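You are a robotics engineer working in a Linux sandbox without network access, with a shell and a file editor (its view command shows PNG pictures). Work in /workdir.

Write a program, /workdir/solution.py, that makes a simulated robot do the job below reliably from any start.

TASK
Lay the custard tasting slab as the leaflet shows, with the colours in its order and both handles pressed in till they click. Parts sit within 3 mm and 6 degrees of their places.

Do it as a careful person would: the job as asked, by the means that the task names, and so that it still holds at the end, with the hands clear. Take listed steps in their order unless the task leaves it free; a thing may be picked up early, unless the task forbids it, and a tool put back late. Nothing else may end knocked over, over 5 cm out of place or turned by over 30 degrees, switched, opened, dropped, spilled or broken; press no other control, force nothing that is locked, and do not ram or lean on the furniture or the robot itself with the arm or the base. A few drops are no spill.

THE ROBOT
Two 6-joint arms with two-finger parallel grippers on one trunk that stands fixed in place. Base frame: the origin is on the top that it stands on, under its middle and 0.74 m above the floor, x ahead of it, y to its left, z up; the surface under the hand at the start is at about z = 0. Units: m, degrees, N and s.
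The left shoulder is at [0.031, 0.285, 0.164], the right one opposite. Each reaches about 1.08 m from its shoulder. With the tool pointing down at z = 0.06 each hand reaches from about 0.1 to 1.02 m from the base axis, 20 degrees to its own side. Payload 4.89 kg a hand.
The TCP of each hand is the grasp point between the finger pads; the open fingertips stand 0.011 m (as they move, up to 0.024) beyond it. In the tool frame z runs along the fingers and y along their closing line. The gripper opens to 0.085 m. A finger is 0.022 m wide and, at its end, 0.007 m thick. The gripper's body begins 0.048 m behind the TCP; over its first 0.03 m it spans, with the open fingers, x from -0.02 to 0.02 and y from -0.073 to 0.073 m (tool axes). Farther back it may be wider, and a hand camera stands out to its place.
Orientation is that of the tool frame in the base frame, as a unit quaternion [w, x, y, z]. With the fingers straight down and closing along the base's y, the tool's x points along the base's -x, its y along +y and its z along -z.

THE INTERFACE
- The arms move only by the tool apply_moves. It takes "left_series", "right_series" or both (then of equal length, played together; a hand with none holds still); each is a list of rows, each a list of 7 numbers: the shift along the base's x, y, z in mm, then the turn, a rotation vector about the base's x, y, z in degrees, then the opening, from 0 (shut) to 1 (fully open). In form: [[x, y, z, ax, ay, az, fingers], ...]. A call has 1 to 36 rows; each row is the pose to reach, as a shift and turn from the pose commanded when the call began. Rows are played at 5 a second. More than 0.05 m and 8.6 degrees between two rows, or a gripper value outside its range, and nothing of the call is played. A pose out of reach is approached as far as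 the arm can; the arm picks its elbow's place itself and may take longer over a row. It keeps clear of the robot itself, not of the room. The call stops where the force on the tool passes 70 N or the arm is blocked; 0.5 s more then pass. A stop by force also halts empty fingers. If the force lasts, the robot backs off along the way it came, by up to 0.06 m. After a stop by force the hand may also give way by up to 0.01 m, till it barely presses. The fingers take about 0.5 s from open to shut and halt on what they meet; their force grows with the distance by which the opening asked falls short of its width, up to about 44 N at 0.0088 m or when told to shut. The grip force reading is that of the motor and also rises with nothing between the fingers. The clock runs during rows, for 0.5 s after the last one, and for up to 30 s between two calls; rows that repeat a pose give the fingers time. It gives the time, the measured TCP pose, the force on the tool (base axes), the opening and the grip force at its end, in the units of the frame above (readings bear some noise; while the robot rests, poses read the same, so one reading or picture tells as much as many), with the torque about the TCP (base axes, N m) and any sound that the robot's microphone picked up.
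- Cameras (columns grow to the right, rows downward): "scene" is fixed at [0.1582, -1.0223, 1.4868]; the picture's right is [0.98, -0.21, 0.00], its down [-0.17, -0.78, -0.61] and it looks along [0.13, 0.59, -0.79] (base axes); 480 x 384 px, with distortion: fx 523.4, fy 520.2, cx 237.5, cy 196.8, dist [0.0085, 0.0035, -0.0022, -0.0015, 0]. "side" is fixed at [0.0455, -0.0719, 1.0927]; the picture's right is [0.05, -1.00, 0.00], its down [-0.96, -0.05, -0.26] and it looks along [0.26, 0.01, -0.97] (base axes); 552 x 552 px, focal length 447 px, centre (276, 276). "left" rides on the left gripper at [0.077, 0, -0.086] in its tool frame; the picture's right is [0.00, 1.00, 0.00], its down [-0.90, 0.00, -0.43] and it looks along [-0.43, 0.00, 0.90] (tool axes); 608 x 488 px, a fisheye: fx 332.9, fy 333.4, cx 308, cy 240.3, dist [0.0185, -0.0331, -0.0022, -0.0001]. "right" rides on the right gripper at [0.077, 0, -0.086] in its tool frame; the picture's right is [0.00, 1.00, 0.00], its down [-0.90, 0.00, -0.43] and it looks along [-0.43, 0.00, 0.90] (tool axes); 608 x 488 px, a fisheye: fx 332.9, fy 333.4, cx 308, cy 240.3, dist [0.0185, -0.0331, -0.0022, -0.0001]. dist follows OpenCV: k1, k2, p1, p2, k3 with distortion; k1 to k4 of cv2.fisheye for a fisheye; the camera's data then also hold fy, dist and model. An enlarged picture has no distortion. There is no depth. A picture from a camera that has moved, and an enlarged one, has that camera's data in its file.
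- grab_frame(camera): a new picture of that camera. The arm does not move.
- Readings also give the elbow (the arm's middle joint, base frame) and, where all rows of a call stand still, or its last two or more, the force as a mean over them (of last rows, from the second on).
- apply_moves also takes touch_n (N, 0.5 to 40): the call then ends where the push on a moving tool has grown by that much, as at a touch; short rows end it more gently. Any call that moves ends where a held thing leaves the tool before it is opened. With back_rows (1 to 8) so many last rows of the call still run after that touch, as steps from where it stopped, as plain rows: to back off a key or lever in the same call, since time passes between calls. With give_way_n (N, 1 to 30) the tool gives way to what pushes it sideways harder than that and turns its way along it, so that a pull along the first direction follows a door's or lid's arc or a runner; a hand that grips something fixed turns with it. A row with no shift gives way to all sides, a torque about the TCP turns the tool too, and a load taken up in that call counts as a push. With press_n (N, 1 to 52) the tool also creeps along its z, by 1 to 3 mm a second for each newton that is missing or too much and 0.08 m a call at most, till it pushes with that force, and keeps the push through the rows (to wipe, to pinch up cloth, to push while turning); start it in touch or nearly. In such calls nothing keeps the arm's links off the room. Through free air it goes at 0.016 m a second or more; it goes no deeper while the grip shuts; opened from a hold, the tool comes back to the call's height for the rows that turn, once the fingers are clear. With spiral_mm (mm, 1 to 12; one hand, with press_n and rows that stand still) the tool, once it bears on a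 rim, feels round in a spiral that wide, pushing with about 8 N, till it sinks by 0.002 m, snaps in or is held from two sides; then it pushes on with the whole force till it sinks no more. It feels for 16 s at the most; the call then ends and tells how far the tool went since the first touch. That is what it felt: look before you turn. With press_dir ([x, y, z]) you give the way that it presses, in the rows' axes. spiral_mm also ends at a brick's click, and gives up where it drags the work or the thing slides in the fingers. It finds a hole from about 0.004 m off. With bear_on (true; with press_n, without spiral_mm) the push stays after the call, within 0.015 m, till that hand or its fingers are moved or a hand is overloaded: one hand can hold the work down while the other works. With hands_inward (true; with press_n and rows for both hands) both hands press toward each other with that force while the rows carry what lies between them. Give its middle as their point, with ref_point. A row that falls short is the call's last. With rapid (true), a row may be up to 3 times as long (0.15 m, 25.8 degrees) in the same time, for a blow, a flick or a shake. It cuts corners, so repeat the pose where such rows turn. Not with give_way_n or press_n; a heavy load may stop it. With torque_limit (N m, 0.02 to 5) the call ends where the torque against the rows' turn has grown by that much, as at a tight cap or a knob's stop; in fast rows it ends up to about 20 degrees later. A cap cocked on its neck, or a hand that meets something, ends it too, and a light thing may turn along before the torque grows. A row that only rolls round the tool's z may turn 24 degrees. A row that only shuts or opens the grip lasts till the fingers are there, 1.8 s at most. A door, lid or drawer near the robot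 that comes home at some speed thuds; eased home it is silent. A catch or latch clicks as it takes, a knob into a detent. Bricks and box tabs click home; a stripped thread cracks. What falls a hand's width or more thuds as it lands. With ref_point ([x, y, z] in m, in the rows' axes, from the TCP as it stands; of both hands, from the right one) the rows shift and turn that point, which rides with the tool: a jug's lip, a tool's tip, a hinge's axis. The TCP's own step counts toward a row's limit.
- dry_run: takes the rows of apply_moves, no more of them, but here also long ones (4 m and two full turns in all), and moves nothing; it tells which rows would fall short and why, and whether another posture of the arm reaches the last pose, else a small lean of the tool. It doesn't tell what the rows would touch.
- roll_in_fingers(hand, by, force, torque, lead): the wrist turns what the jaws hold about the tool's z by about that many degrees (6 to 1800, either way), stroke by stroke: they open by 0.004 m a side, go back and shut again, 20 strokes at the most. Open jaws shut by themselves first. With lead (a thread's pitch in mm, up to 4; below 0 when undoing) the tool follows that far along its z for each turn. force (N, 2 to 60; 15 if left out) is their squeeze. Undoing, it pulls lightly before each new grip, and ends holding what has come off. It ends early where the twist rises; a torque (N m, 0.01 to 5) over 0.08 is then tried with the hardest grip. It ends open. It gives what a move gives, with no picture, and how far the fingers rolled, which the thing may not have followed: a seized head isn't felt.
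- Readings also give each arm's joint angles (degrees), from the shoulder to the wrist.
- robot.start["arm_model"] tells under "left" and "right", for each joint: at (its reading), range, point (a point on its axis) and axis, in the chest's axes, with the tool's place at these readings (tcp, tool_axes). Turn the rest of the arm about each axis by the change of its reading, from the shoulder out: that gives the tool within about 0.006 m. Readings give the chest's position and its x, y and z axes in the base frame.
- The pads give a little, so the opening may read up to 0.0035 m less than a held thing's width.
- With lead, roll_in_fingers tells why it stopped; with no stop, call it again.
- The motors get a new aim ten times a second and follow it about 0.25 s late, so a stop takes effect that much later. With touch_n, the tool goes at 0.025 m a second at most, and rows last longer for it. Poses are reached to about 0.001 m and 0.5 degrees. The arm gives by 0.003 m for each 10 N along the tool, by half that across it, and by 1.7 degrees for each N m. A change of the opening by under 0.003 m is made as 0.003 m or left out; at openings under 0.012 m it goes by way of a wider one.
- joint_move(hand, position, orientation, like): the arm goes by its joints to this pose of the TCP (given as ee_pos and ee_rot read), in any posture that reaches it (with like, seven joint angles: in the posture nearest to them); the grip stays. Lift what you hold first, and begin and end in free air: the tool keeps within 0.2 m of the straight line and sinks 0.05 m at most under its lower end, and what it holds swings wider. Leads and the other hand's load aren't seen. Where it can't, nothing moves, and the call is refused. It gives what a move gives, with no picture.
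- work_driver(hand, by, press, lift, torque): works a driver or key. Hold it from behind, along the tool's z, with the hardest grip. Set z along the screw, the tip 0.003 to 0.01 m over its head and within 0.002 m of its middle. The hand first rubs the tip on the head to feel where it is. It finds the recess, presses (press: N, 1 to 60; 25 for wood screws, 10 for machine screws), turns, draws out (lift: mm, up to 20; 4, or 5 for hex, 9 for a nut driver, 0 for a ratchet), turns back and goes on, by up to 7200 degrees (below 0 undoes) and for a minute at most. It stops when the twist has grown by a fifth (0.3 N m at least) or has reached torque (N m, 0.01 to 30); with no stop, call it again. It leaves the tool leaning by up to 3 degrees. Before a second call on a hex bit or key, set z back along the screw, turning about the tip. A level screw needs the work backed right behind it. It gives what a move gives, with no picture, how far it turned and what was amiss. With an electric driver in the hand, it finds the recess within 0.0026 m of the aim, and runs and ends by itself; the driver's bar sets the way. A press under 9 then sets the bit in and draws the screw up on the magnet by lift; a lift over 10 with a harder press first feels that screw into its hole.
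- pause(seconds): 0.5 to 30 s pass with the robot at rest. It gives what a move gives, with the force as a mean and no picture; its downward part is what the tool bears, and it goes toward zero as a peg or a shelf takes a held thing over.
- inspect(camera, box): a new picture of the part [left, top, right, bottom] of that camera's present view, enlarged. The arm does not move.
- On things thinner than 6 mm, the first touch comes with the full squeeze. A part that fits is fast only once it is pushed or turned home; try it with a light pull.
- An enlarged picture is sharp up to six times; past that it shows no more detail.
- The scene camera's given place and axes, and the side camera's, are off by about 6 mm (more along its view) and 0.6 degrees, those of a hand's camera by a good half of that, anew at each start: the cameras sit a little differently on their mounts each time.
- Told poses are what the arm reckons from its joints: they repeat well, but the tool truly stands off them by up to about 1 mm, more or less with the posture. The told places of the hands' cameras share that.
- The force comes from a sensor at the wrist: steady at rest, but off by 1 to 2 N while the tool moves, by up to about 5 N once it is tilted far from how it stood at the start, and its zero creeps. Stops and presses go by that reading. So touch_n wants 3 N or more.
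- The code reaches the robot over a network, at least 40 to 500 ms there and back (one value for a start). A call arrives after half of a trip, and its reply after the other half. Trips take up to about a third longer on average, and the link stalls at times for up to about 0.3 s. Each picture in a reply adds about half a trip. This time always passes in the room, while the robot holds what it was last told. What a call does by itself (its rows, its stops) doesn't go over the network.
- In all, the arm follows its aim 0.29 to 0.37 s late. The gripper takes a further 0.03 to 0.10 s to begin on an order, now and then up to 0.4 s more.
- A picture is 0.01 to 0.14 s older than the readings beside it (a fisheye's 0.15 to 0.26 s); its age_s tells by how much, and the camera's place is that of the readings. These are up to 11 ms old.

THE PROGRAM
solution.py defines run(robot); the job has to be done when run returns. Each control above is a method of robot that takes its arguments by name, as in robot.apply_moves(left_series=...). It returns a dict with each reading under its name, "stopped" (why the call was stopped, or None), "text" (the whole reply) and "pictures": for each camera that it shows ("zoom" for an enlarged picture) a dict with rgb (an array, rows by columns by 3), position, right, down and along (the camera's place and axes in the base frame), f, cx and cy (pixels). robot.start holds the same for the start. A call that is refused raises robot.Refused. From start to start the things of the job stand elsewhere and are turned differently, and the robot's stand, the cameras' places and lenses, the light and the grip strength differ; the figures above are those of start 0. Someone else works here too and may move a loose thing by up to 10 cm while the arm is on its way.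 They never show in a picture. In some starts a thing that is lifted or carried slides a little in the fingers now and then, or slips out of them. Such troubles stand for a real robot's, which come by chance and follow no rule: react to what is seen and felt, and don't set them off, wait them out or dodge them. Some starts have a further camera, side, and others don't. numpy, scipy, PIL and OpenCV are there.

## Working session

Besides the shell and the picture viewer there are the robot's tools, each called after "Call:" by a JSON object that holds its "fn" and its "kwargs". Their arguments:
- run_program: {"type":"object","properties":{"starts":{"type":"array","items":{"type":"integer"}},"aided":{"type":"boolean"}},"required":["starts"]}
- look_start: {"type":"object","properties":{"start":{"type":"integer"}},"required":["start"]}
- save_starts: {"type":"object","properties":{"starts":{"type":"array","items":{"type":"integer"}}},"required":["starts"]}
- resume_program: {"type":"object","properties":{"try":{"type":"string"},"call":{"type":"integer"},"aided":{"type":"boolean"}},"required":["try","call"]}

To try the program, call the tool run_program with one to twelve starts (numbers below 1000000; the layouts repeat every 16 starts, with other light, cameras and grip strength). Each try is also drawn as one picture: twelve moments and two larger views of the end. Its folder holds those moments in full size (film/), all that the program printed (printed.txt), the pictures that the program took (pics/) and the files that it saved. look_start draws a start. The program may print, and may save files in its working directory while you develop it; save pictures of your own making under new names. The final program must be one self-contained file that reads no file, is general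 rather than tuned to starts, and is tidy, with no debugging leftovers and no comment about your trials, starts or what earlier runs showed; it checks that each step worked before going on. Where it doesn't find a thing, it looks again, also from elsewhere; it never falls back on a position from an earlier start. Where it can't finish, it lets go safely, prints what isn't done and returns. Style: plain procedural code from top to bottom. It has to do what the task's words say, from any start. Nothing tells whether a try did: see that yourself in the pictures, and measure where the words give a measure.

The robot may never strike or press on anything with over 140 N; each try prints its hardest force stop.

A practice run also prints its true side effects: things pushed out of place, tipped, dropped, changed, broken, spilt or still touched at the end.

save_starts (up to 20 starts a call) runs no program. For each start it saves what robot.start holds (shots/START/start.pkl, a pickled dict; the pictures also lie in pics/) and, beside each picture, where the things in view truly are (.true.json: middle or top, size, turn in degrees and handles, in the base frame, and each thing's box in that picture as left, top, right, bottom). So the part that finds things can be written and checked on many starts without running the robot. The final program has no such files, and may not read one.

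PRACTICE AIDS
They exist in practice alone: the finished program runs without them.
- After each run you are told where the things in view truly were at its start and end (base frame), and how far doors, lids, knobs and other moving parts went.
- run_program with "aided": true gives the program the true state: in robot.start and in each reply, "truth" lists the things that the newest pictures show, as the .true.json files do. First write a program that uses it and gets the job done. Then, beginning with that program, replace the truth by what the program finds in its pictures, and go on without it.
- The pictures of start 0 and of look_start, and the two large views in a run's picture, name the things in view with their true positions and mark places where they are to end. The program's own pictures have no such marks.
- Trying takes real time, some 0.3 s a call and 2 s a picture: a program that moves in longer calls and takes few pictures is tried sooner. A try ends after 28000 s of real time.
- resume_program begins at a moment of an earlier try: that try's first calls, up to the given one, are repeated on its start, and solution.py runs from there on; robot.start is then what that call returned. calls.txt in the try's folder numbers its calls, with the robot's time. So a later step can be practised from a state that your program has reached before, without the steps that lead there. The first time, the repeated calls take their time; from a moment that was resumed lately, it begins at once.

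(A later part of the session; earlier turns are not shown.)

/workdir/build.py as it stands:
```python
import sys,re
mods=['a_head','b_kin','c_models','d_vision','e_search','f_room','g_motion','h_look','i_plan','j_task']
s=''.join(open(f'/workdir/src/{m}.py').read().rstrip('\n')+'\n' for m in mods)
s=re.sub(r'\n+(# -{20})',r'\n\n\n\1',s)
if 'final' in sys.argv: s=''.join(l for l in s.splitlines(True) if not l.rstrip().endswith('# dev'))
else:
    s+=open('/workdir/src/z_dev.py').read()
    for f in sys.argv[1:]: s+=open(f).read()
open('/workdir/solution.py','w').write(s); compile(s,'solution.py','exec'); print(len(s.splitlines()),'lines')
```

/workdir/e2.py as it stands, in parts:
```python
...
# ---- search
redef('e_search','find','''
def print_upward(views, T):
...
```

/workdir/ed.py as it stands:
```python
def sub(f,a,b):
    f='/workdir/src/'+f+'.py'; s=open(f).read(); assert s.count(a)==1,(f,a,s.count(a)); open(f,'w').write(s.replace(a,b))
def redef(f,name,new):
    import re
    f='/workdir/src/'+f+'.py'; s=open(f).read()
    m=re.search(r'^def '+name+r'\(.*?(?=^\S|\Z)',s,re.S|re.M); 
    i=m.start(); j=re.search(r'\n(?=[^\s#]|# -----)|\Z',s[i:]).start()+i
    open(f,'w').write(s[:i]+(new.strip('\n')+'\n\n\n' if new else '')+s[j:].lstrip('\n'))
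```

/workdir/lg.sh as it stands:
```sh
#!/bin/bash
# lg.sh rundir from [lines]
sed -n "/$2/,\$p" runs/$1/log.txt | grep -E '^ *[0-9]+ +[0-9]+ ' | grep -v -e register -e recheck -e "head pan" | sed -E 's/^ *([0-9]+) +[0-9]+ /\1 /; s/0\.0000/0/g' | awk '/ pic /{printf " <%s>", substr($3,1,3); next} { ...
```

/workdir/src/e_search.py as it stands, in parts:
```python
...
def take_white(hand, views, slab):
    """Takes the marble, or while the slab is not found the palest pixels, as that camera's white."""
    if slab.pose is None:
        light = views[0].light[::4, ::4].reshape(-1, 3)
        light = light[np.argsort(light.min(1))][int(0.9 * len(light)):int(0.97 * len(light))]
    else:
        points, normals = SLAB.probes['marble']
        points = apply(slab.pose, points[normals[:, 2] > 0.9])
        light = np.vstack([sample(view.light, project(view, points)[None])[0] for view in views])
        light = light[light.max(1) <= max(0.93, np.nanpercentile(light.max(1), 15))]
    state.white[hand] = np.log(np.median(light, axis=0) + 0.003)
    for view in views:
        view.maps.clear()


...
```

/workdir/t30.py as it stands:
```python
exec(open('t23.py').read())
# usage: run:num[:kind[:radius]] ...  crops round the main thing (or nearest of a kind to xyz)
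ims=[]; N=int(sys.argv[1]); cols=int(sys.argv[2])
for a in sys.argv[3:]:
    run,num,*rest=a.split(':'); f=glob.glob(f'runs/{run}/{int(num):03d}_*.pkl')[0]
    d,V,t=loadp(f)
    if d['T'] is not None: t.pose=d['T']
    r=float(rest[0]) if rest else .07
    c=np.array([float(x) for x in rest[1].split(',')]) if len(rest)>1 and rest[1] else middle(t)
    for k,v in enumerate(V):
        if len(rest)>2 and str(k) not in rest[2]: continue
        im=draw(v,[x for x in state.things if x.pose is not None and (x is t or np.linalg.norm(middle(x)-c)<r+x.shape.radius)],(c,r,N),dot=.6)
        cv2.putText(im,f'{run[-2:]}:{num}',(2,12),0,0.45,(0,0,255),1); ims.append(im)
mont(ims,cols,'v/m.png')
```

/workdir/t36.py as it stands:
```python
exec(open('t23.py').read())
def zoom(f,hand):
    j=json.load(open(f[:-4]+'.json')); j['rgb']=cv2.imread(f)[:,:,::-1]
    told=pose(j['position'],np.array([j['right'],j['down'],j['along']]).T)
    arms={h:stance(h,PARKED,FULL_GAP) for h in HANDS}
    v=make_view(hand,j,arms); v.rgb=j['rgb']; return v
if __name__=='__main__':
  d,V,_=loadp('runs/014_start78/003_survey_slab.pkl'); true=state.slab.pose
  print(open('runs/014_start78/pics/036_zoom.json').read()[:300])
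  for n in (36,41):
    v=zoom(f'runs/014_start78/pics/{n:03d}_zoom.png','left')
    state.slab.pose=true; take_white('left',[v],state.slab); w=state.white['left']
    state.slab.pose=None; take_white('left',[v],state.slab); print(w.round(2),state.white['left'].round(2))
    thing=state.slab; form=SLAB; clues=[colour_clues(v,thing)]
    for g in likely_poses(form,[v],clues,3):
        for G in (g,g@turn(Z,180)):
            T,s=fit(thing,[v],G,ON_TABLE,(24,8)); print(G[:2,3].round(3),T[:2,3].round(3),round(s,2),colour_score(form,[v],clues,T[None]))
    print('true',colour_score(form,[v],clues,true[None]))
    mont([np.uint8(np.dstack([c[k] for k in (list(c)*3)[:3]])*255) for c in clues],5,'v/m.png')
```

```bash
cd /workdir && cat > p1.py <<'EOF'
from ed import *
sub('e_search',"""        light = light[np.argsort(light.min(1))][int(0.9 * len(light)):int(0.97 * len(light))]""",
"""        light = light[np.argsort(np.log(light + 0.003) @ (0, -1, 2))][int(0.93 * len(light)):int(0.98 * len(light))]""")
EOF
python p1.py; cat t37.py | head -40; for r in 64 66 70; do echo "=== $r"; ./lg.sh 014_start$r 'JOB spoon at -115' 75; done
```

```text
exec(open('t36.py').read().split('if __name')[0])
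C=[]
for f in sorted(glob.glob('runs/01[34]_*/*_slab_slab.pkl')):
    d,V,t=loadp(f); C.append((V[0],state.slab.pose,f[5:20]))
C.append((zoom('runs/014_start78/pics/036_zoom.png','left'),C[-1][1],'78L'))
R={}
for v,P,n in C:
    state.slab.pose=P; take_white(v.hand,[v],state.slab); w=state.white[v.hand]
    L=np.log(v.light[::4,::4].reshape(-1,3)+.003)
    for name,key,lo,hi in (('min',L.min(1),.9,.97),('2B-G',L@(0,-1,2),.93,.98),('3B-2G',L@(0,-2,3),.94,.98),('mix',L@(.5,-1.5,2),.94,.98),('mix2',L@(.7,-2,2.3),.94,.98)):
        e=MIXES@(np.median(L[np.argsort(key)][int(lo*len(L)):int(hi*len(L))],axis=0)-w); R.setdefault(name,[]).append(e)
for k,e in R.items(): e=np.array(e); print(k,len(e),e.min(0).round(3),e.max(0).round(3),e.std(0).round(3))
=== 64

3059 JOB spoon at -115 mm
3059 plan spoon [0.449 -0.200 0.0235] (right 4.0 [0 0 -0.0220] 0.0248 0.295)
3071 pregrasp spoon 0.885 mm[0.8 -0.9 0.1] deg[0.4 0.4 -0.3] <131>
3077 at mm[0.2 0.2 -0.1] deg[0.0 -0.4 -0.3] (-0.800 -0.600 -0.300) False
3078 grip right spoon 0.0084 0.0088 (-0.600 -0.300 -0.300)
3080 carry right None 3.3
3090 hold spoon 0.929 mm[1.5 -0.0 -0.9] deg[-9.4 -0.0 0.2] <132>
3099 grip left spoon 0.0087 0.0088 (0.100 1.1 2.2)
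3103 carry left 0.379 None
3116 hold spoon 0.803 mm[1.6 0.6 -2.8] deg[0.6 -0.6 0.0] <133>
3119 hold spoon 0.804 mm[-0.1 0.4 -0.1] deg[0.0 0.3 0.0] <134>
3127 lower 4 mm[0.6 -0.2 0.6] deg[-0.2 0.1 -0.2] (0.100 -0.200 1.4) True 0
3133 verify spoon (0.939 0.939 0.947 0.939 0.853) 0.0010 5.6 mm[0.0 0.7 -0.8] deg[-0.4 -0.1 5.5] <135>
3133 MISHAP spoon at -115 mm the spoon does not sit right
3133 plan spoon [0.395 0.169 0.0611] (left 0.811 [0 0 0] 0.0248 0.349)
3141 pregrasp spoon 0.976 mm[-1.1 -1.2 -0.0] deg[-0.0 -0.8 3.6] <136>
3148 at mm[0.3 -0.3 -0.7] deg[-0.1 -0.0 0.2] (0.200 -0.200 0.400) False
3150 grip left spoon 0.0084 0.0088 (0.400 -0.300 0.900)
3152 carry left 0.347 None
3161 hold spoon 0.903 mm[0.7 -0.3 -1.6] deg[0.6 0.1 0.1] <137>
3168 lower 4 mm[0.2 0.0 0.7] deg[-0.1 -0.4 -0.1] (0.700 0.500 1.2) True 0
3175 verify spoon (0.950 0.956 0.956 0.960 0.819) 0.0013 1.1 mm[0.8 0.3 -1.0] deg[0.4 0.1 -1.0] <138>
3175 JOB spoon at -58 mm
3175 plan spoon [0.448 -0.253 0.0238] (right 3.9 [0 0 -0.0220] 0.0248 0.0156)
3186 pregrasp spoon 0.926 mm[1.0 -0.3 -0.0] deg[0.5 0.3 -0.0] <139>
3192 at mm[0.5 0.4 -0.2] deg[0.0 -0.3 0.1] (-0.700 -1.3 -0.100) False
3193 grip right spoon 0.0084 0.0088 (-0.800 -0.800 0.100)
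3195 carry right None 3.4
3205 hold spoon 0.909 mm[4.8 0.0 -0.6] deg[-7.3 2.8 0.4] <140>
3205 MISHAP spoon at -58 mm the spoon has shifted in the hand
3205 carry right None None
3222 MISHAP spoon at -58 mm the spoon cannot be laid as it is held <141>
3250 plan spoon [0.140 0.0009 0.0045] (right 4.0 [0 0 -0.0260] 0.0248 0.180)
3267 pregrasp spoon 0.800 mm[-0.4 0.6 -0.2] deg[-0.2 0.3 0.1] <142>
3273 at mm[-0.6 -0.3 -0.6] deg[-0.2 0.0 -0.2] (-0.200 -0.800 0) False
3274 grip right spoon 0.0084 0.0088 (-0.500 -0.900 -0.700)
3277 carry right None 3.1
3285 hold spoon 0.917 mm[1.5 0.2 -0.9] deg[0.9 -0.5 0.1] <143>
3295 grip left spoon 0.0087 0.0088 (-0.200 2.0 1.5)
3299 carry left 0.405 None
3310 hold spoon 0.874 mm[2.2 0.6 -3.0] deg[0.5 -0.2 0.0] <144>
3313 hold spoon 0.897 mm[0.5 0.5 -0.6] deg[-0.2 -1.3 0.0] <145>
3321 lower 4 mm[0.6 -0.3 1.1] deg[0.0 -0.3 -0.2] (0.200 -0.600 1.4) True 0
3327 verify spoon (0.930 0.936 0.948 0.930 0.845) 0.0016 4.2 mm[0.4 1.3 -0.8] deg[-0.4 0.1 4.2] <146>
3327 JOB spoon at 58 mm
3327 plan spoon [0.444 -0.307 0.0232] (right 4.0 [0 0 -0.0220] 0.0248 0.364)
3339 pregrasp spoon 0.954 mm[1.5 1.8 -0.2] deg[0.5 -0.3 -0.1] <147>
3345 at mm[0.2 -0.3 -0.6] deg[-0.0 0.3 -0.0] (0 -0.800 -0.100) False
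3347 grip right spoon 0.0084 0.0088 (-0.100 -0.900 0.100)
3349 carry right None 3.4
3351 DROP spoon [0.438 -0.256 0.0959]
3354 MISHAP spoon at 58 mm the spoon slipped out <148>
3380 plan spoon [0.449 -0.289 0.0128] (right 4.2 [0 0 -0.0220] 0.0248 1.6)
3392 pregrasp spoon 0.883 mm[0.6 -0.2 0.0] deg[-0.1 0.2 0.0] <149>
3398 at mm[0.1 -0.1 -0.9] deg[-0.3 -0.2 0.3] (-0.100 -1.1 -0.700) False
3399 grip right spoon 0.0084 0.0088 (-0.200 -0.800 -0.700)
3402 carry right None 3.4
3410 hold spoon 0.844 mm[1.8 -0.2 -1.3] deg[-16.6 -2.2 -0.3] <150>
3418 grip left spoon 0.0084 0.0088 (-0.100 2.2 1.1)
3423 carry left 0.476 None
3435 hold spoon 0.883 mm[1.2 0.7 -3.4] deg[0.5 -0.2 -0.0] <151>
3438 hold spoon 0.907 mm[0.1 0.0 0.3] deg[0.1 -0.3 0.0] <152>
3444 lower 4 mm[0.2 0.3 0.4] deg[-0.0 0.3 0.0] (0.100 0.400 1.9) True 0
3451 verify spoon (0.890 0.886 0.879 0.786 0.945) 0.0009 161.6 mm[-0.1 0.7 -0.6] deg[0.0 0.1 161.6] <153>
3451 MISHAP spoon at 58 mm the spoon does not sit right
3451 plan spoon [0.390 -0.0041 0.0612] (right 1.1 [0 0 0] 0.0248 0.0743)
3464 pregrasp spoon 0.973 mm[0.4 -0.0 -0.0] deg[0.1 -0.0 -0.2] <154>
3471 at mm[-0.2 -0.4 -1.0] deg[-0.2 0.1 -0.3] (-0.300 -1.0 -0.300) False
3473 grip right spoon 0.0084 0.0088 (-0.800 -1.1 0)
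3475 carry right 0.515 None
3492 hold spoon 0.927 mm[0.5 0.7 0.4] deg[0.7 -0.3 0.0] <155>
3499 lower 4 mm[-0.4 -0.5 12.3] deg[0.0 -0.2 0.0] (0.400 -1.1 -0.600) True 0
3501 lower 7 mm[0.2 0.2 -0.3] deg[-0.2 0.2 0.0] (0.100 -1.1 0.200) True 0
3508 verify spoon (0.944 0.937 0.956 0.925 0.851) 0.0013 0.817 mm[0.1 -0.2 -1.3] deg[0.1 -0.1 0.8] <156>

=== 66

3780 JOB spoon at -115 mm
3780 plan spoon [0.455 -0.182 0.0232] (right 3.9 [0 0 -0.0220] 0.0248 0.0125)
3790 pregrasp spoon 0.879 mm[0.7 0.0 -0.1] deg[0.3 0.2 -0.1] <180>
3794 at mm[0.4 -0.3 -0.1] deg[-0.2 0.1 0.3] (0.400 0.700 0.800) False
3795 grip right spoon 0.0083 0.0088 (0.700 1.9 0.800)
3797 carry right None 3.4
3806 hold spoon 0.872 mm[3.4 -0.6 -0.1] deg[-4.6 1.3 -0.0] <181>
3806 MISHAP spoon at -115 mm the spoon has shifted in the hand
3806 carry right None 3.8
3810 hold spoon 0.844 mm[-1.1 -0.1 0.2] deg[1.6 0.4 0.3] <182>
3816 grip left spoon 0.0088 0.0088 (-2.9 2.2 -0.500)
3820 carry left 0.374 None
3822 DROP spoon [0.287 0.0332 0.182]
3825 MISHAP spoon at -115 mm the spoon slipped out <183>
3847 plan spoon [0.275 -0.0040 0.0214] (right 3.9 [0 0 -0.0260] 0.0248 2.8)
3858 pregrasp spoon 0.950 mm[-1.0 1.1 0.0] deg[0.2 0.9 -0.1] <184>
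3863 at mm[-0.6 -0.8 -0.1] deg[0.3 -0.1 0.1] (0 0.200 1.2) False
3864 grip right spoon 0.0083 0.0088 (0 0.200 1.2)
3867 carry right None 3.3
3875 hold spoon 0.838 mm[0.3 -0.8 1.1] deg[7.2 1.4 1.5] <185>
3881 grip left spoon 0.0083 0.0088 (-5.6 1.6 -0.400)
3885 carry left 0.508 None
3895 hold spoon 0.908 mm[-0.3 0.1 -1.7] deg[0.1 -0.7 -0.4] <186>
3901 lower 4 mm[-0.2 0.1 -0.9] deg[-0.1 -0.0 -0.3] (-2.1 0.600 0.900) True 0
3906 verify spoon (0.893 0.893 0.911 0.891 0.818) 0.0013 3.9 mm[-0.0 0.7 -1.1] deg[-0.7 -0.2 3.8] <187>
3906 JOB spoon at -58 mm
3906 plan spoon [0.455 -0.235 0.0234] (right 3.9 [0 0 -0.0220] 0.0248 0.200)
3916 pregrasp spoon 0.914 mm[0.4 -0.2 0.0] deg[0.4 0.7 0.3] <188>
3920 at mm[-0.2 0.3 0.2] deg[0.1 0.1 -0.2] (0 0.700 1.0) False
3921 grip right spoon 0.0083 0.0088 (0.100 0.600 1.1)
3923 carry right None 3.4
3930 hold spoon 0.879 mm[1.7 -0.6 -0.6] deg[-4.1 -0.7 -0.1] <189>
3930 MISHAP spoon at -58 mm the spoon has shifted in the hand
3930 carry right None 3.4
3934 hold spoon 0.868 mm[0.0 -0.1 -0.0] deg[-0.9 -0.0 -0.1] <190>
3940 grip left spoon 0.0088 0.0088 (-4.1 1.0 -0.400)
3943 carry left 0.405 None
3955 hold spoon 0.808 mm[-0.0 0.4 -2.6] deg[0.1 -1.0 0.2] <191>
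3960 lower 4 mm[-0.1 0.2 0.3] deg[-0.3 0.1 -0.2] (-0.600 -0.600 1.9) True 0
3965 verify spoon (0.988 0.982 0.982 0.982 0.894) 0.0008 6.8 mm[-0.4 -0.2 -0.7] deg[0.0 -0.0 -6.8] <192>
3965 MISHAP spoon at -58 mm the spoon does not sit right
3965 plan spoon [0.427 0.113 0.0611] (left 0.924 [0 0 0] 0.0248 0.0314)
3969 pregrasp spoon 0.978 mm[0.2 -1.0 0.1] deg[0.0 0.1 0.3] <193>
3975 at mm[0.3 0.3 -0.1] deg[0.0 -0.3 0.0] (-1.8 0.100 0.800) False
3976 grip left spoon 0.0083 0.0088 (-1.8 -0.200 1.1)
3978 carry left 0.400 None
3984 hold spoon 0.929 mm[1.0 0.2 -0.9] deg[0.5 -0.4 0.0] <194>
3990 lower 4 mm[-0.3 -0.6 0.2] deg[0.1 0.1 -0.3] (-1.5 0.500 1.7) True 0
3995 verify spoon (0.974 0.974 0.974 0.974 0.862) 0.0009 0.707 mm[-0.5 -0.2 -0.7] deg[0.2 -0.1 -0.7] <195>
3995 JOB spoon at 58 mm
3995 plan spoon [0.455 -0.288 0.0233] (right 4.0 [0 0 -0.0220] 0.0248 0.432)
4003 pregrasp spoon 0.915 mm[0.8 -0.3 -0.2] deg[0.3 -0.2 0.4] <196>
4007 at mm[0.3 0.4 -0.5] deg[0.0 0.1 0.0] (-0.200 0.700 1.4) False
4008 grip right spoon 0.0080 0.0088 (-0.200 0.700 1.4)
4010 carry right None 3.5
4019 hold spoon 0.866 mm[1.9 -0.6 -0.7] deg[-4.6 -0.3 -0.0] <197>
4025 grip left spoon 0.0088 0.0088 (-4.8 2.5 -1.6)
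4029 carry left 0.497 None
4039 hold spoon 0.886 mm[0.3 0.1 -3.0] deg[-0.0 -0.8 0.1] <198>
4040 hold spoon 0.898 mm[0.2 0.1 0.1] deg[0.0 -0.4 0.3] <199>
4046 lower 4 mm[0.2 -0.8 0.5] deg[-0.1 0.1 -0.1] (-1.1 -0.200 1.5) True 0
4051 verify spoon (0.976 0.975 0.961 0.975 0.874) 0.0007 5.8 mm[-0.1 -0.1 -0.7] deg[-0.2 0.1 -5.8] <200>
4051 MISHAP spoon at 58 mm the spoon does not sit right
4051 plan spoon [0.428 -0.0032 0.0612] (right 1.1 [0 0 0] 0.0248 0.233)
4061 pregrasp spoon 0.992 mm[0.1 -0.3 -0.0] deg[0.4 -0.2 -1.4] <201>
4067 at mm[-0.5 0.2 -0.3] deg[-0.4 -0.2 -0.1] (0 0.900 1.4) False
4068 grip right spoon 0.0083 0.0088 (0.300 1.3 1.2)
4070 carry right 0.488 None
4079 hold spoon 0.853 mm[0.4 -0.8 -0.3] deg[-0.6 -0.8 -0.1] <202>
4084 lower 4 mm[-0.0 -0.3 0.7] deg[-0.2 0.2 -0.1] (0.300 1.1 1.6) True 0
4089 verify spoon (0.983 0.989 0.988 0.989 0.844) 0.0009 2.3 mm[-0.3 -0.5 -0.7] deg[-0.0 -0.1 2.3] <203>
4089 JOB spoon at 115 mm
4089 plan spoon [0.454 -0.340 0.0231] (right 4.1 [0 0 -0.0220] 0.0248 0.0649)
4098 pregrasp spoon 0.911 mm[1.4 -1.5 -0.1] deg[0.5 0.4 -0.4] <204>

=== 70

1386 JOB spoon at -115 mm
1386 plan spoon [0.416 -0.257 0.0235] (right 3.9 [0 0 -0.0220] 0.0248 0.465)
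1390    | right 10 stops so far: 1, the hardest at 70 N
1392    | right 1 stops so far: 1, the hardest at 70 N
1394    | right 7 stops so far: 1, the hardest at 70 N
1394 pregrasp spoon 0.954 mm[-0.0 -0.1 -0.1] deg[-0.3 0.0 -0.1] <078>
1395    | right 1 stops so far: 1, the hardest at 70 N
1396    | right 1 stops so far: 1, the hardest at 70 N
1397    | right 1 stops so far: 1, the hardest at 70 N
1399    | right 3 stops so far: 1, the hardest at 70 N
1399 at mm[-0.1 0.0 -0.7] deg[0.2 -0.0 -0.2] (-0.100 0.300 -0.500) False
1400    | right 1 stops so far: 1, the hardest at 70 N
1400 grip right spoon 0.0080 0.0088 (0.200 0.500 -0.400)
1402    | right 5 stops so far: 1, the hardest at 70 N
1402 DROP spoon [0.416 -0.257 0.0762]
1403    | right 1 stops so far: 1, the hardest at 70 N
1404    | right 1 stops so far: 1, the hardest at 70 N
1404 MISHAP spoon at -115 mm the spoon slipped out
1405    | right 1 stops so far: 1, the hardest at 70 N
1407    | right 5 stops so far: 1, the hardest at 70 N
1408    | right 1 stops so far: 1, the hardest at 70 N
1411    | right 10 stops so far: 1, the hardest at 70 N
1413    | right 9 stops so far: 1, the hardest at 70 N
1417    | right 11 stops so far: 1, the hardest at 70 N
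1420    | right 13 stops so far: 1, the hardest at 70 N
1425    | right 20 stops so far: 1, the hardest at 70 N <079>
1425 plan spoon [0.404 -0.270 0.0200] (right 4.1 [0 0 -0.0440] 0.0248 5.0)
1434    | right 23 stops so far: 1, the hardest at 70 N
1435    | right 1 stops so far: 1, the hardest at 70 N
1438    | right 7 stops so far: 1, the hardest at 70 N
1438 pregrasp spoon 0.976 mm[0.6 0.3 0.1] deg[-0.0 0.2 -0.0] <080>
1439    | right 1 stops so far: 1, the hardest at 70 N
1440    | right 1 stops so far: 1, the hardest at 70 N
1441    | right 1 stops so far: 1, the hardest at 70 N
1442    | right 3 stops so far: 1, the hardest at 70 N
1442 at mm[-0.4 0.1 -0.2] deg[0.1 -0.3 0.0] (-0.100 0.100 -0.600) False
1443    | right 1 stops so far: 1, the hardest at 70 N
1443 grip right spoon 0.0084 0.0088 (0.400 -0.100 -0.400)
1446    | right 8 stops so far: 1, the hardest at 70 N
1446 carry right None 3.0
1451    | right 22 stops so far: 1, the hardest at 70 N
1455    | left 17 stops so far: 1, the hardest at 70 N
1455 hold spoon 0.886 mm[2.2 -0.2 -0.7] deg[14.1 -1.7 -3.9] <081>
1457    | left 4 stops so far: 1, the hardest at 70 N
1461    | left 12 stops so far: 1, the hardest at 70 N
1462    | left 1 stops so far: 1, the hardest at 70 N
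1462 grip left spoon 0.0088 0.0088 (-1.2 -0.400 2.6)
1463    | right 1 stops so far: 1, the hardest at 70 N
1466    | right 9 stops so far: 1, the hardest at 70 N
1466 carry left 0.417 None
1471    | left 21 stops so far: 1, the hardest at 70 N
1474    | left 10 stops so far: 1, the hardest at 70 N
1477    | right 10 stops so far: 1, the hardest at 70 N
1477 hold spoon 0.834 mm[0.1 -0.8 -4.1] deg[-0.1 -0.1 0.2] <082>
1478    | left 1 stops so far: 1, the hardest at 70 N
1478 hold spoon 0.769 mm[-0.9 -0.1 1.1] deg[0.6 -0.5 0.2] <083>
1480    | left 1 stops so far: 1, the hardest at 70 N
1481    | left 1 stops so far: 1, the hardest at 70 N
1482    | left 1 stops so far: 1, the hardest at 70 N
1484    | left 8 stops so far: 1, the hardest at 70 N
1484 lower 4 mm[0.4 -0.8 -0.5] deg[0.0 -0.2 -0.3] (0.200 -0.100 0.600) True 0
1486    | left 1 stops so far: 1, the hardest at 70 N
1487    | left 5 stops so far: 1, the hardest at 70 N
1488    | left 1 stops so far: 1, the hardest at 70 N
1490    | left 1 stops so far: 1, the hardest at 70 N
1490 verify spoon (0.974 0.962 0.968 0.736 0.862) 0.0008 7.7 mm[0.5 0.3 -0.5] deg[-0.1 -0.2 -7.7] <084>
1490 MISHAP spoon at -115 mm the spoon does not sit right
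1490 plan spoon [0.453 0.130 0.0611] (left 0.945 [0 0 0] 0.0248 0.177)
1492    | left 3 stops so far: 1, the hardest at 70 N
1494    | left 1 stops so far: 1, the hardest at 70 N
1494    | left 1 stops so far: 1, the hardest at 70 N
1494 pregrasp spoon 0.945 mm[-0.6 0.1 0.0] deg[0.2 0.1 1.2] <085>
1496    | left 1 stops so far: 1, the hardest at 70 N
1497    | left 1 stops so far: 1, the hardest at 70 N
```

```bash
cd /workdir && export OMP_NUM_THREADS=1 OPENBLAS_NUM_THREADS=1 && python build.py >/dev/null && python t30.py 320 6 014_start64:132 014_start64:134 014_start64:135 014_start66:190 014_start66:191 014_start66:192 014_start70:81 014_start70:83 014_start70:84; cat t23.py
```

```text
exec(open('dev.py').read())
def loadp(f):
    d=pickle.load(open(f,'rb'))
    state.white=d['white']; state.mount=d['mount']; state.walls=d['walls']
    V=[]
    for p in d['views']:
        rgb=cv2.imdecode(p['png'],1)
        light=cv2.GaussianBlur((rgb.astype(np.float32)/255)**2.2,(0,0),0.7)
        V.append(Record(hand=p['hand'],told=p['told'],pose=p['pose'],f=p['f'],centre=p['centre'],arms=p['arms'],light=light,maps={},rgb=rgb))
    forms={f.name:f for f in [SLAB,LEAFLET,POST,HANDLE,SPOON,LID,SHAKER,*POTS.values(),*TAGS.values()]}
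    state.things=[]; main=None
    for name,left,P,laid,first in d['things']:
        t=Record(shape=BOARDS['left' if left else 'right'] if name=='board' else forms[name],pose=P,laid=laid,last_place=None)
        state.things.append(t)
        if first: main=t
    state.slab,state.leaflet=state.things[:2]
    return d,V,main
```

View /workdir/v/m.png

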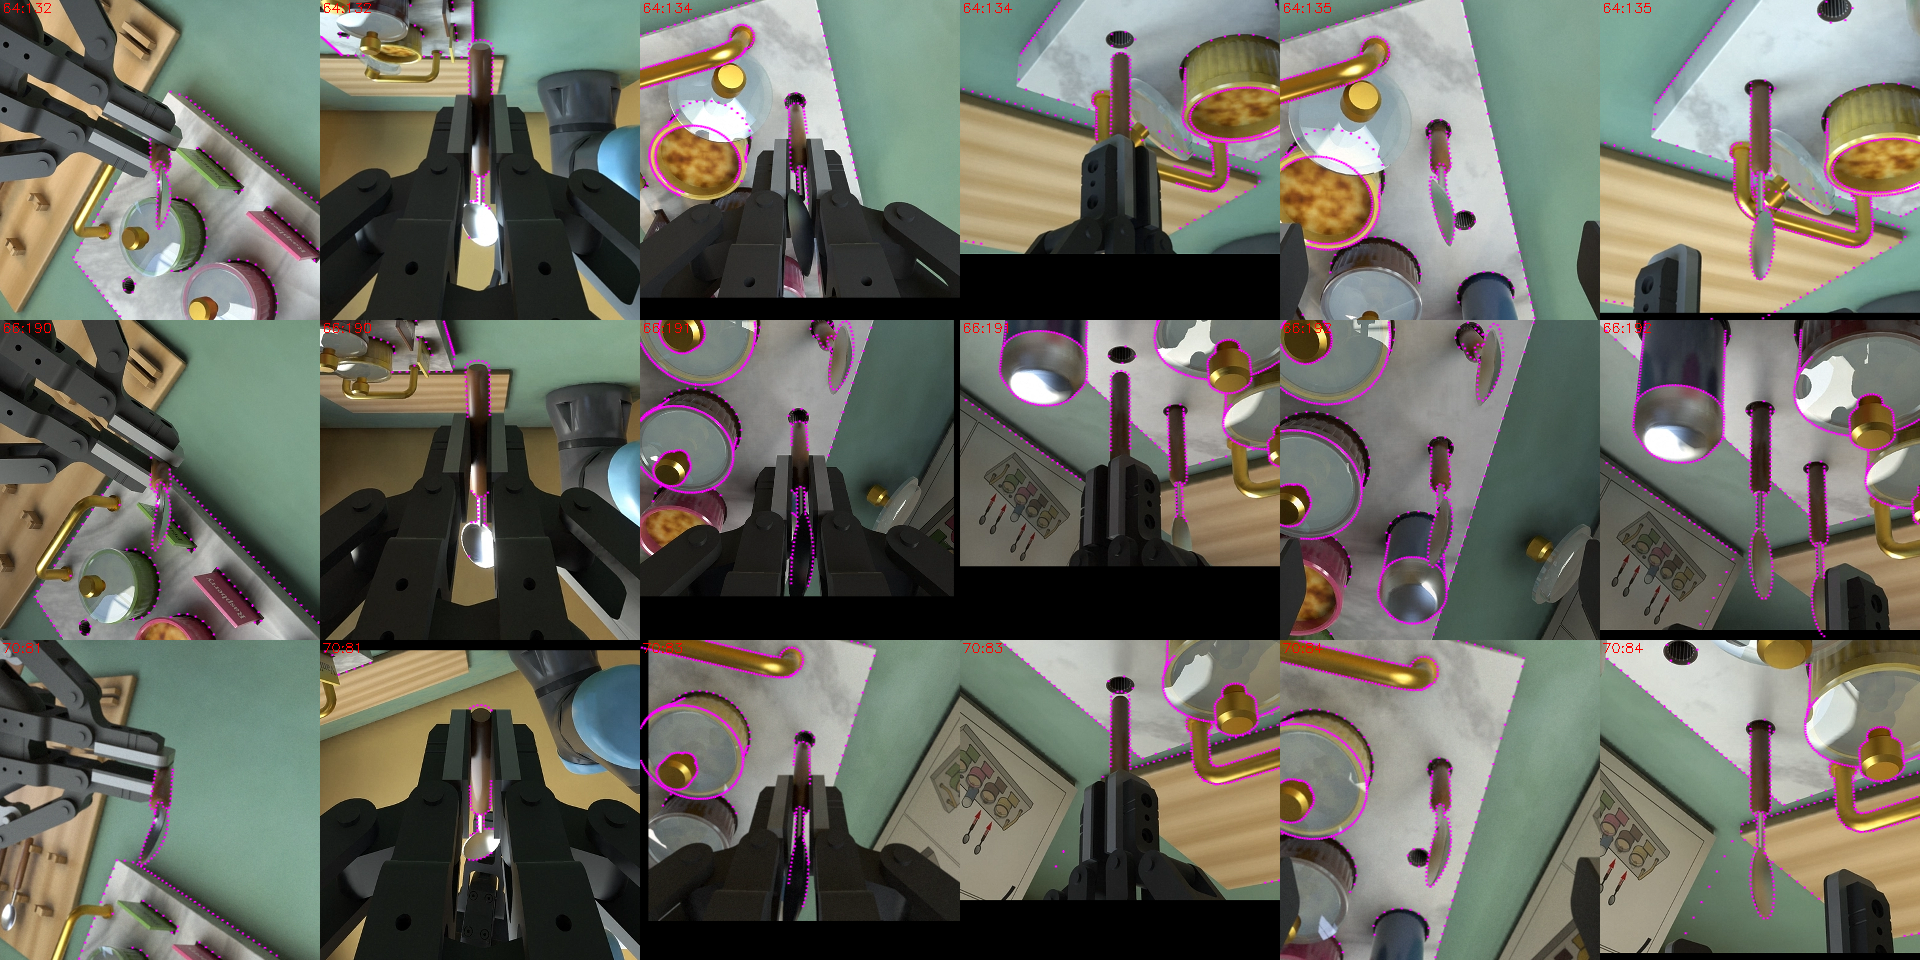

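```bash
cd /workdir && for r in runs/013_start* ; do echo "$r $(grep -h 'verify spoon' $r/log.txt | head -6 | sed -E 's/.*deg\[.* (.*)\]/\1/' | tr '\n' ' ')"; done; for r in runs/014_start* ; do echo "$r $(grep -h 'verify spoon' $r/log.txt | head -8 | sed -E 's/.*deg\[.* (.*)\]/\1/' | tr '\n' ' ')"; done; ./lg.sh 013_start49 'JOB spoon at -115' 45
```

```text
runs/013_start49 -2.9 -1.3 -3.3 -2.0 -2.9 -2.1 
runs/013_start50 
runs/013_start51 -0.4 1.4 -0.2 -178.4 -171.3 4.6 
runs/013_start52 4.1 2.4 -1.4 1.6 1.0 0.8 
runs/013_start53 
runs/013_start54 0.4 -11.4 
runs/013_start55 -4.7 -3.0 -3.0 -2.0 -6.9 -4.3 
runs/013_start56 -2.8 -3.9 -3.8 15.8 3.5 -2.3 
runs/013_start57 5.7 -4.3 1.4 -1.0 
runs/013_start58 4.3 1.1 0.5 2.1 2.2 1.3 
runs/013_start59 0.1 0.2 -0.7 -0.8 -1.5 0.1 
runs/013_start62 0.5 2.6 1.0 
runs/014_start64 5.5 -1.0 4.2 161.6 0.8 38.0 4.8 7.9 
runs/014_start65 8.6 3.7 -0.9 4.0 -2.2 
runs/014_start66 3.8 -6.8 -0.7 -5.8 2.3 -6.1 1.9 3.5 
runs/014_start67 2.4 -0.2 -1.5 1.5 1.4 -0.1 
runs/014_start68 174.7 12.4 -1.2 2.0 2.5 -4.4 0.9 1.1 
runs/014_start69 1.0 -169.9 11.2 -1.8 -0.6 1.1 1.0 -1.8 
runs/014_start70 -7.7 2.4 2.6 1.1 2.8 4.6 2.1 1.3 
runs/014_start71 11.8 -3.9 -0.2 1.5 -4.7 0.8 1.6 -0.2 
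runs/014_start73 1.6 -1.1 -0.5 1.3 -0.6 -0.8 
runs/014_start74 -0.3 1.8 3.3 -177.1 -1.0 -0.6 1.4 2.3 
runs/014_start76 -9.2 -0.8 -1.0 -0.1 -0.6 -1.8 0.0 
runs/014_start78 

895 JOB spoon at -115 mm
895 plan spoon [0.452 -0.179 0.0237] (right 4.0 [0 0 -0.0250] 0.0248 0.199)
907 pregrasp spoon 0.877 mm[-0.5 -0.5 0.2] deg[0.2 1.0 0.4] <053>
912 at mm[-0.2 -0.5 -0.1] deg[0.1 0.2 0.3] (-0.400 -0.200 0) False
914 grip right spoon 0.0084 0.0088 (-0.100 0.900 -0.200)
916 carry right None 3.2
924 hold spoon 0.917 mm[1.1 -0.2 -0.0] deg[-22.0 -1.3 -0.4] <054>
932 grip left spoon 0.0088 0.0088 (2.5 0.500 1.7)
936 carry left 0.363 None
948 hold spoon 0.926 mm[-0.1 1.0 -0.9] deg[-0.1 -0.9 0.3] <055>
955 lower 4 mm[0.1 -0.7 -1.4] deg[-0.1 -0.1 -0.2] (-0.300 0.800 1.5) True 0
961 verify spoon (0.936 0.942 0.942 0.851) 0.0012 2.9 mm[-0.4 -0.1 -1.1] deg[-0.3 -0.2 -2.9] <056>
961 JOB spoon at -58 mm
961 plan spoon [0.452 -0.232 0.0239] (right 4.0 [0 0 -0.0250] 0.0248 0.444)
971 pregrasp spoon 0.847 mm[-0.7 -0.9 0.1] deg[0.1 0.8 0.7] <057>
974 at mm[-0.1 0.2 -0.1] deg[0.1 -0.2 -0.1] (-0.600 0.300 0) False
976 grip right spoon 0.0084 0.0088 (-1.3 -0.200 0)
978 carry right None 3.2
988 hold spoon 0.907 mm[1.2 -0.3 -0.2] deg[-22.7 -1.1 -0.6] <058>
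996 grip left spoon 0.0084 0.0088 (3.8 -0.400 1.6)
1000 carry left 0.391 None
1012 hold spoon 0.923 mm[0.0 1.1 -2.0] deg[-0.3 -1.0 0.3] <059>
1019 lower 4 mm[0.0 -0.0 -0.4] deg[-0.4 -0.1 0.4] (0.100 0 1.5) True 0
1025 verify spoon (0.972 0.961 0.961 0.839) 0.0010 1.4 mm[-0.6 0.2 -0.8] deg[-0.0 -0.1 -1.3] <060>
1025 JOB spoon at 58 mm
1025 plan spoon [0.452 -0.285 0.0240] (right 4.2 [0 0 -0.0250] 0.0248 0.0302)
1036 pregrasp spoon 0.815 mm[-0.0 -0.8 -0.3] deg[0.1 -0.6 0.3] <061>
1039 at mm[0.4 -0.2 0.3] deg[-0.1 0.1 -0.2] (-1.0 0.300 -0.400) False
1040 grip right spoon 0.0084 0.0088 (-1.5 0.100 -0.400)
1042 carry right None 3.4
1051 hold spoon 0.922 mm[1.1 -0.0 -1.1] deg[-20.5 0.4 -0.1] <062>
1060 grip left spoon 0.0088 0.0088 (3.2 -0.300 1.9)
1063 carry left 0.482 None
1075 hold spoon 0.914 mm[1.0 0.4 -0.5] deg[0.0 0.9 0.3] <063>
1081 lower 4 mm[-0.1 -0.2 13.8] deg[-0.0 0.3 -0.0] (-0.300 0.900 1.2) True 0
1083 lower 7 mm[0.1 0.0 13.4] deg[-0.1 0.2 -0.0] (-0.200 0.500 -0.300) True 0
1085 lower 10 mm[0.4 -0.7 -1.1] deg[-0.0 0.3 -0.0] (-0.900 1.2 7.0) False 0
1091 verify spoon (0.932 0.954 0.933 0.848) 0.0009 3.3 mm[0.0 -0.5 -0.8] deg[0.2 0.0 -3.3] <064>
1091 JOB spoon at 115 mm
1091 plan spoon [0.452 -0.338 0.0243] (right 4.3 [0 0 -0.0250] 0.0248 0.0441)
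1102 pregrasp spoon 0.814 mm[-1.0 -1.1 0.2] deg[0.2 1.1 1.2] <065>
1107 at mm[-0.1 -0.0 -0.2] deg[0.1 0.1 0.1] (-0.900 -0.200 -0.100) False
1108 grip right spoon 0.0084 0.0088 (-0.600 0 0.100)
1110 carry right None 3.4
```

```bash
cd /workdir && cat t35.py; for a in "64 lid.at.-105" "66 lid.at.35" "67 lid.at.105" "73 lid.at.-35" "68 lid.at.-35"; do set -- $a; echo "== $a"; ./lg.sh 014_start$1 "JOB $2" 14 | cut -c1-210; done
```

```text
exec(open('t23.py').read())
def dbg(f,kind):
    d,V,_=loadp(f)
    thing=[t for t in state.things if t.shape.name==kind and t.pose is None][0]; form=thing.shape; thing.last_place=np.zeros(3)
    clues=[colour_clues(v,thing) for v in V]
    for guess in likely_poses(form,V,clues,3):
        T,s=fit(thing,V,guess,springs(5,12),(8,3))
        print(apply(guess,form.middle).round(3),guess[2,:3].round(2),'c0',colour_score(form,V,clues,guess[None]).round(2),'->',apply(T,form.middle).round(3),T[2,:3].round(2),round(s,2),colour_score(form,V,clues,T[None]).round(2),sightings(thing,V,T))
    return V,clues,thing
if __name__=='__main__':
    V,clues,thing=dbg(sys.argv[1],sys.argv[2])
    mont([np.uint8(np.dstack([c[k] for k in (list(c)*3)[:3]])*255)[::2,::2] for c in clues],5,'v/m.png')
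== 64 lid.at.-105

594 JOB lid at -105 mm
594 plan lid [0.370 0.267 0.0218] (left 0.744 [0 0 0.0245] 0.0320 15.4)
602 pregrasp lid 1.0 mm[-0.3 0.2 -0.4] deg[-0.4 0.1 0.0] <029>
608 at mm[0.6 -0.2 -0.7] deg[-0.3 -0.0 0.1] (0.500 -0.600 0.800) False
610 grip left lid 0.0160 0.0160 (0.400 -1.3 1.7)
612 carry left 0.305 None
614 DROP lid [0.348 0.195 0.105]
617 MISHAP lid at -105 mm the lid slipped out <030> <031> <032> <033> <034> <035> <036> <037> <038> <039> <040>
906 MISHAP lid at -105 mm no lid was found <041> <042> <043> <044> <045> <046> <047> <048> <049> <050> <051>
1208 MISHAP lid at -105 mm no lid was found <052> <053> <054> <055> <056>
1344 plan lid [0.368 0.200 0.0535] (left 2.3 [0 0 0.0245] 0.0320 23.5)
1355 pregrasp lid 0.723 mm[-2.7 -4.4 0.1] deg[-1.0 0.3 4.0] <057>
1355 MISHAP lid at -105 mm the lid is not where it was <058> <059> <060> <061> <062> <063> <064> <065> <066> <067> <068>

== 66 lid.at.35

745 JOB lid at 35 mm
745 plan lid [0.416 0.472 0.0254] (left 0.724 [0 0 0.0245] 0.0320 0.429)
752 pregrasp lid 1.000 mm[0.2 0.1 -0.4] deg[-0.3 -0.1 0.0] <047>
756 at mm[0.0 -0.4 -1.0] deg[-0.0 0.0 -0.3] (0.100 0.300 0.900) False
757 grip left lid 0.0160 0.0160 (0.200 -0.100 0.700)
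759 carry left 0.418 None
767 DROP lid [0.404 0.0764 0.109]
769 MISHAP lid at 35 mm the lid slipped out <048> <049> <050> <051> <052> <053> <054> <055> <056> <057> <058>
1039 MISHAP lid at 35 mm no lid was found <059> <060> <061> <062> <063> <064> <065> <066> <067> <068> <069>
1311 MISHAP lid at 35 mm no lid was found <070> <071> <072> <073> <074> <075> <076> <077> <078> <079> <080>
1583 MISHAP lid at 35 mm no lid was found <081> <082> <083> <084> <085> <086> <087> <088> <089> <090> <091>
1855 MISHAP lid at 35 mm no lid was found <092> <093> <094> <095> <096> <097> <098> <099> <100> <101> <102>
2126 MISHAP lid at 35 mm no lid was found <103> <104> <105> <106> <107> <108> <109> <110> <111> <112> <113>

== 67 lid.at.105

1055 JOB lid at 105 mm
1055 plan lid [0.507 0.506 0.0243] (left 0.926 [0 0 0.0245] 0.0320 0.219)
1064 pregrasp lid 1.0 mm[0.1 -0.1 0.3] deg[0.5 -0.4 0.0] <052>
1069 at mm[0.3 0.4 -0.1] deg[-0.4 -0.2 0.1] (-0.800 1.9 1.5) False
1070 grip left lid 0.0160 0.0160 (-1.1 1.5 1.7)
1072 carry left 0.553 None
1079 DROP lid [0.534 0.425 0.147]
1080    | left 1 heard: thud
1082 MISHAP lid at 105 mm the lid slipped out <053> <054> <055> <056> <057> <058> <059> <060>
1271 plan lid [0.310 -0.0662 0.0054] None
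1271 MISHAP lid at 105 mm no grip on the lid is free <061> <062> <063> <064> <065> <066> <067> <068> <069> <070> <071>
1524 MISHAP lid at 105 mm no lid was found <072> <073> <074> <075> <076> <077> <078> <079> <080> <081> <082>
1784 MISHAP lid at 105 mm no lid was found <083> <084> <085> <086> <087> <088> <089> <090> <091> <092> <093>

== 73 lid.at.-35

627 JOB lid at -35 mm
627 plan lid [0.515 0.399 0.0249] (left 0.789 [0 0 0.0245] 0.0320 0.125)
636 pregrasp lid 1.0 mm[0.3 0.4 -0.3] deg[-0.1 -0.4 0.1] <035>
640 at mm[0.1 0.5 0.5] deg[-0.2 -0.3 0.1] (-1.6 0.200 0.400) False
642 grip left lid 0.0157 0.0160 (-1.7 0.400 0.900)
644 carry left 0.416 None
653 DROP lid [0.441 0.163 0.145]
655 MISHAP lid at -35 mm the lid slipped out <036> <037> <038> <039> <040> <041> <042> <043> <044> <045> <046>
928 MISHAP lid at -35 mm no lid was found <047> <048> <049> <050> <051> <052> <053> <054> <055> <056> <057>
1203 MISHAP lid at -35 mm no lid was found <058> <059> <060> <061> <062> <063> <064> <065> <066> <067> <068>
1476 MISHAP lid at -35 mm no lid was found <069> <070> <071> <072> <073> <074> <075> <076> <077> <078> <079>
1750 MISHAP lid at -35 mm no lid was found <080> <081> <082> <083> <084> <085> <086> <087> <088> <089> <090>
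2022 MISHAP lid at -35 mm no lid was found <091> <092> <093> <094> <095> <096> <097> <098> <099> <100> <101>

== 68 lid.at.-35

502 JOB lid at -35 mm
502 plan lid [0.489 0.391 0.0216] (left 0.837 [0 0 0.0245] 0.0320 4.5)
512 pregrasp lid 0.853 mm[-0.6 -0.3 0.3] deg[0.2 -0.7 -0.1] <030>
516 at mm[-0.4 0.1 0.3] deg[-0.3 0.3 -0.0] (0.900 1.5 -0.600) False
517 grip left lid 0.0156 0.0160 (1.5 1.9 -0.500)
520 carry left 0.475 None
524 DROP lid [0.342 0.125 0.116]
526 MISHAP lid at -35 mm the lid slipped out <031> <032> <033> <034> <035> <036> <037> <038> <039> <040> <041>
810 MISHAP lid at -35 mm no lid was found <042> <043> <044>
887 plan lid [0.335 0.130 0.0651] (left 0.666 [0 0 0.0245] 0.0320 0.896)
897 pregrasp lid 0.968 mm[-0.5 -1.2 0.8] deg[0.2 -0.0 0.4] <045>
902 at mm[0.2 0.7 0.1] deg[-0.2 -0.0 0.0] (0.400 1.3 -0.500) False
903 grip left lid 0.0156 0.0160 (0.500 0.700 -0.700)
```

```bash
cd /workdir && export OMP_NUM_THREADS=1 OPENBLAS_NUM_THREADS=1 && ls runs/014_start66 | grep -v -E "^[0-9]{3}_" ; grep -i "lid" runs/014_start66/printed.txt | tail -5; python t30.py 300 5 014_start64:30:.06:0.368,0.2,0.045 014_start66:50:.06:0.512,0.057,0.02 014_start67:53:.06:0.609,0.426,0.015 014_start73:36:.06:0.532,0.158,0.02 014_start68:31:.06:0.335,0.13,0.06
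```

```text
calls.txt
film
film.png
log.txt
pics
printed.txt
solution.py
lid at 35 mm: no lid was found
lid at 35 mm: no lid was found
lid at 35 mm: no lid was found
lid at 35 mm: no lid was found
Not done: lid at 35 mm
```

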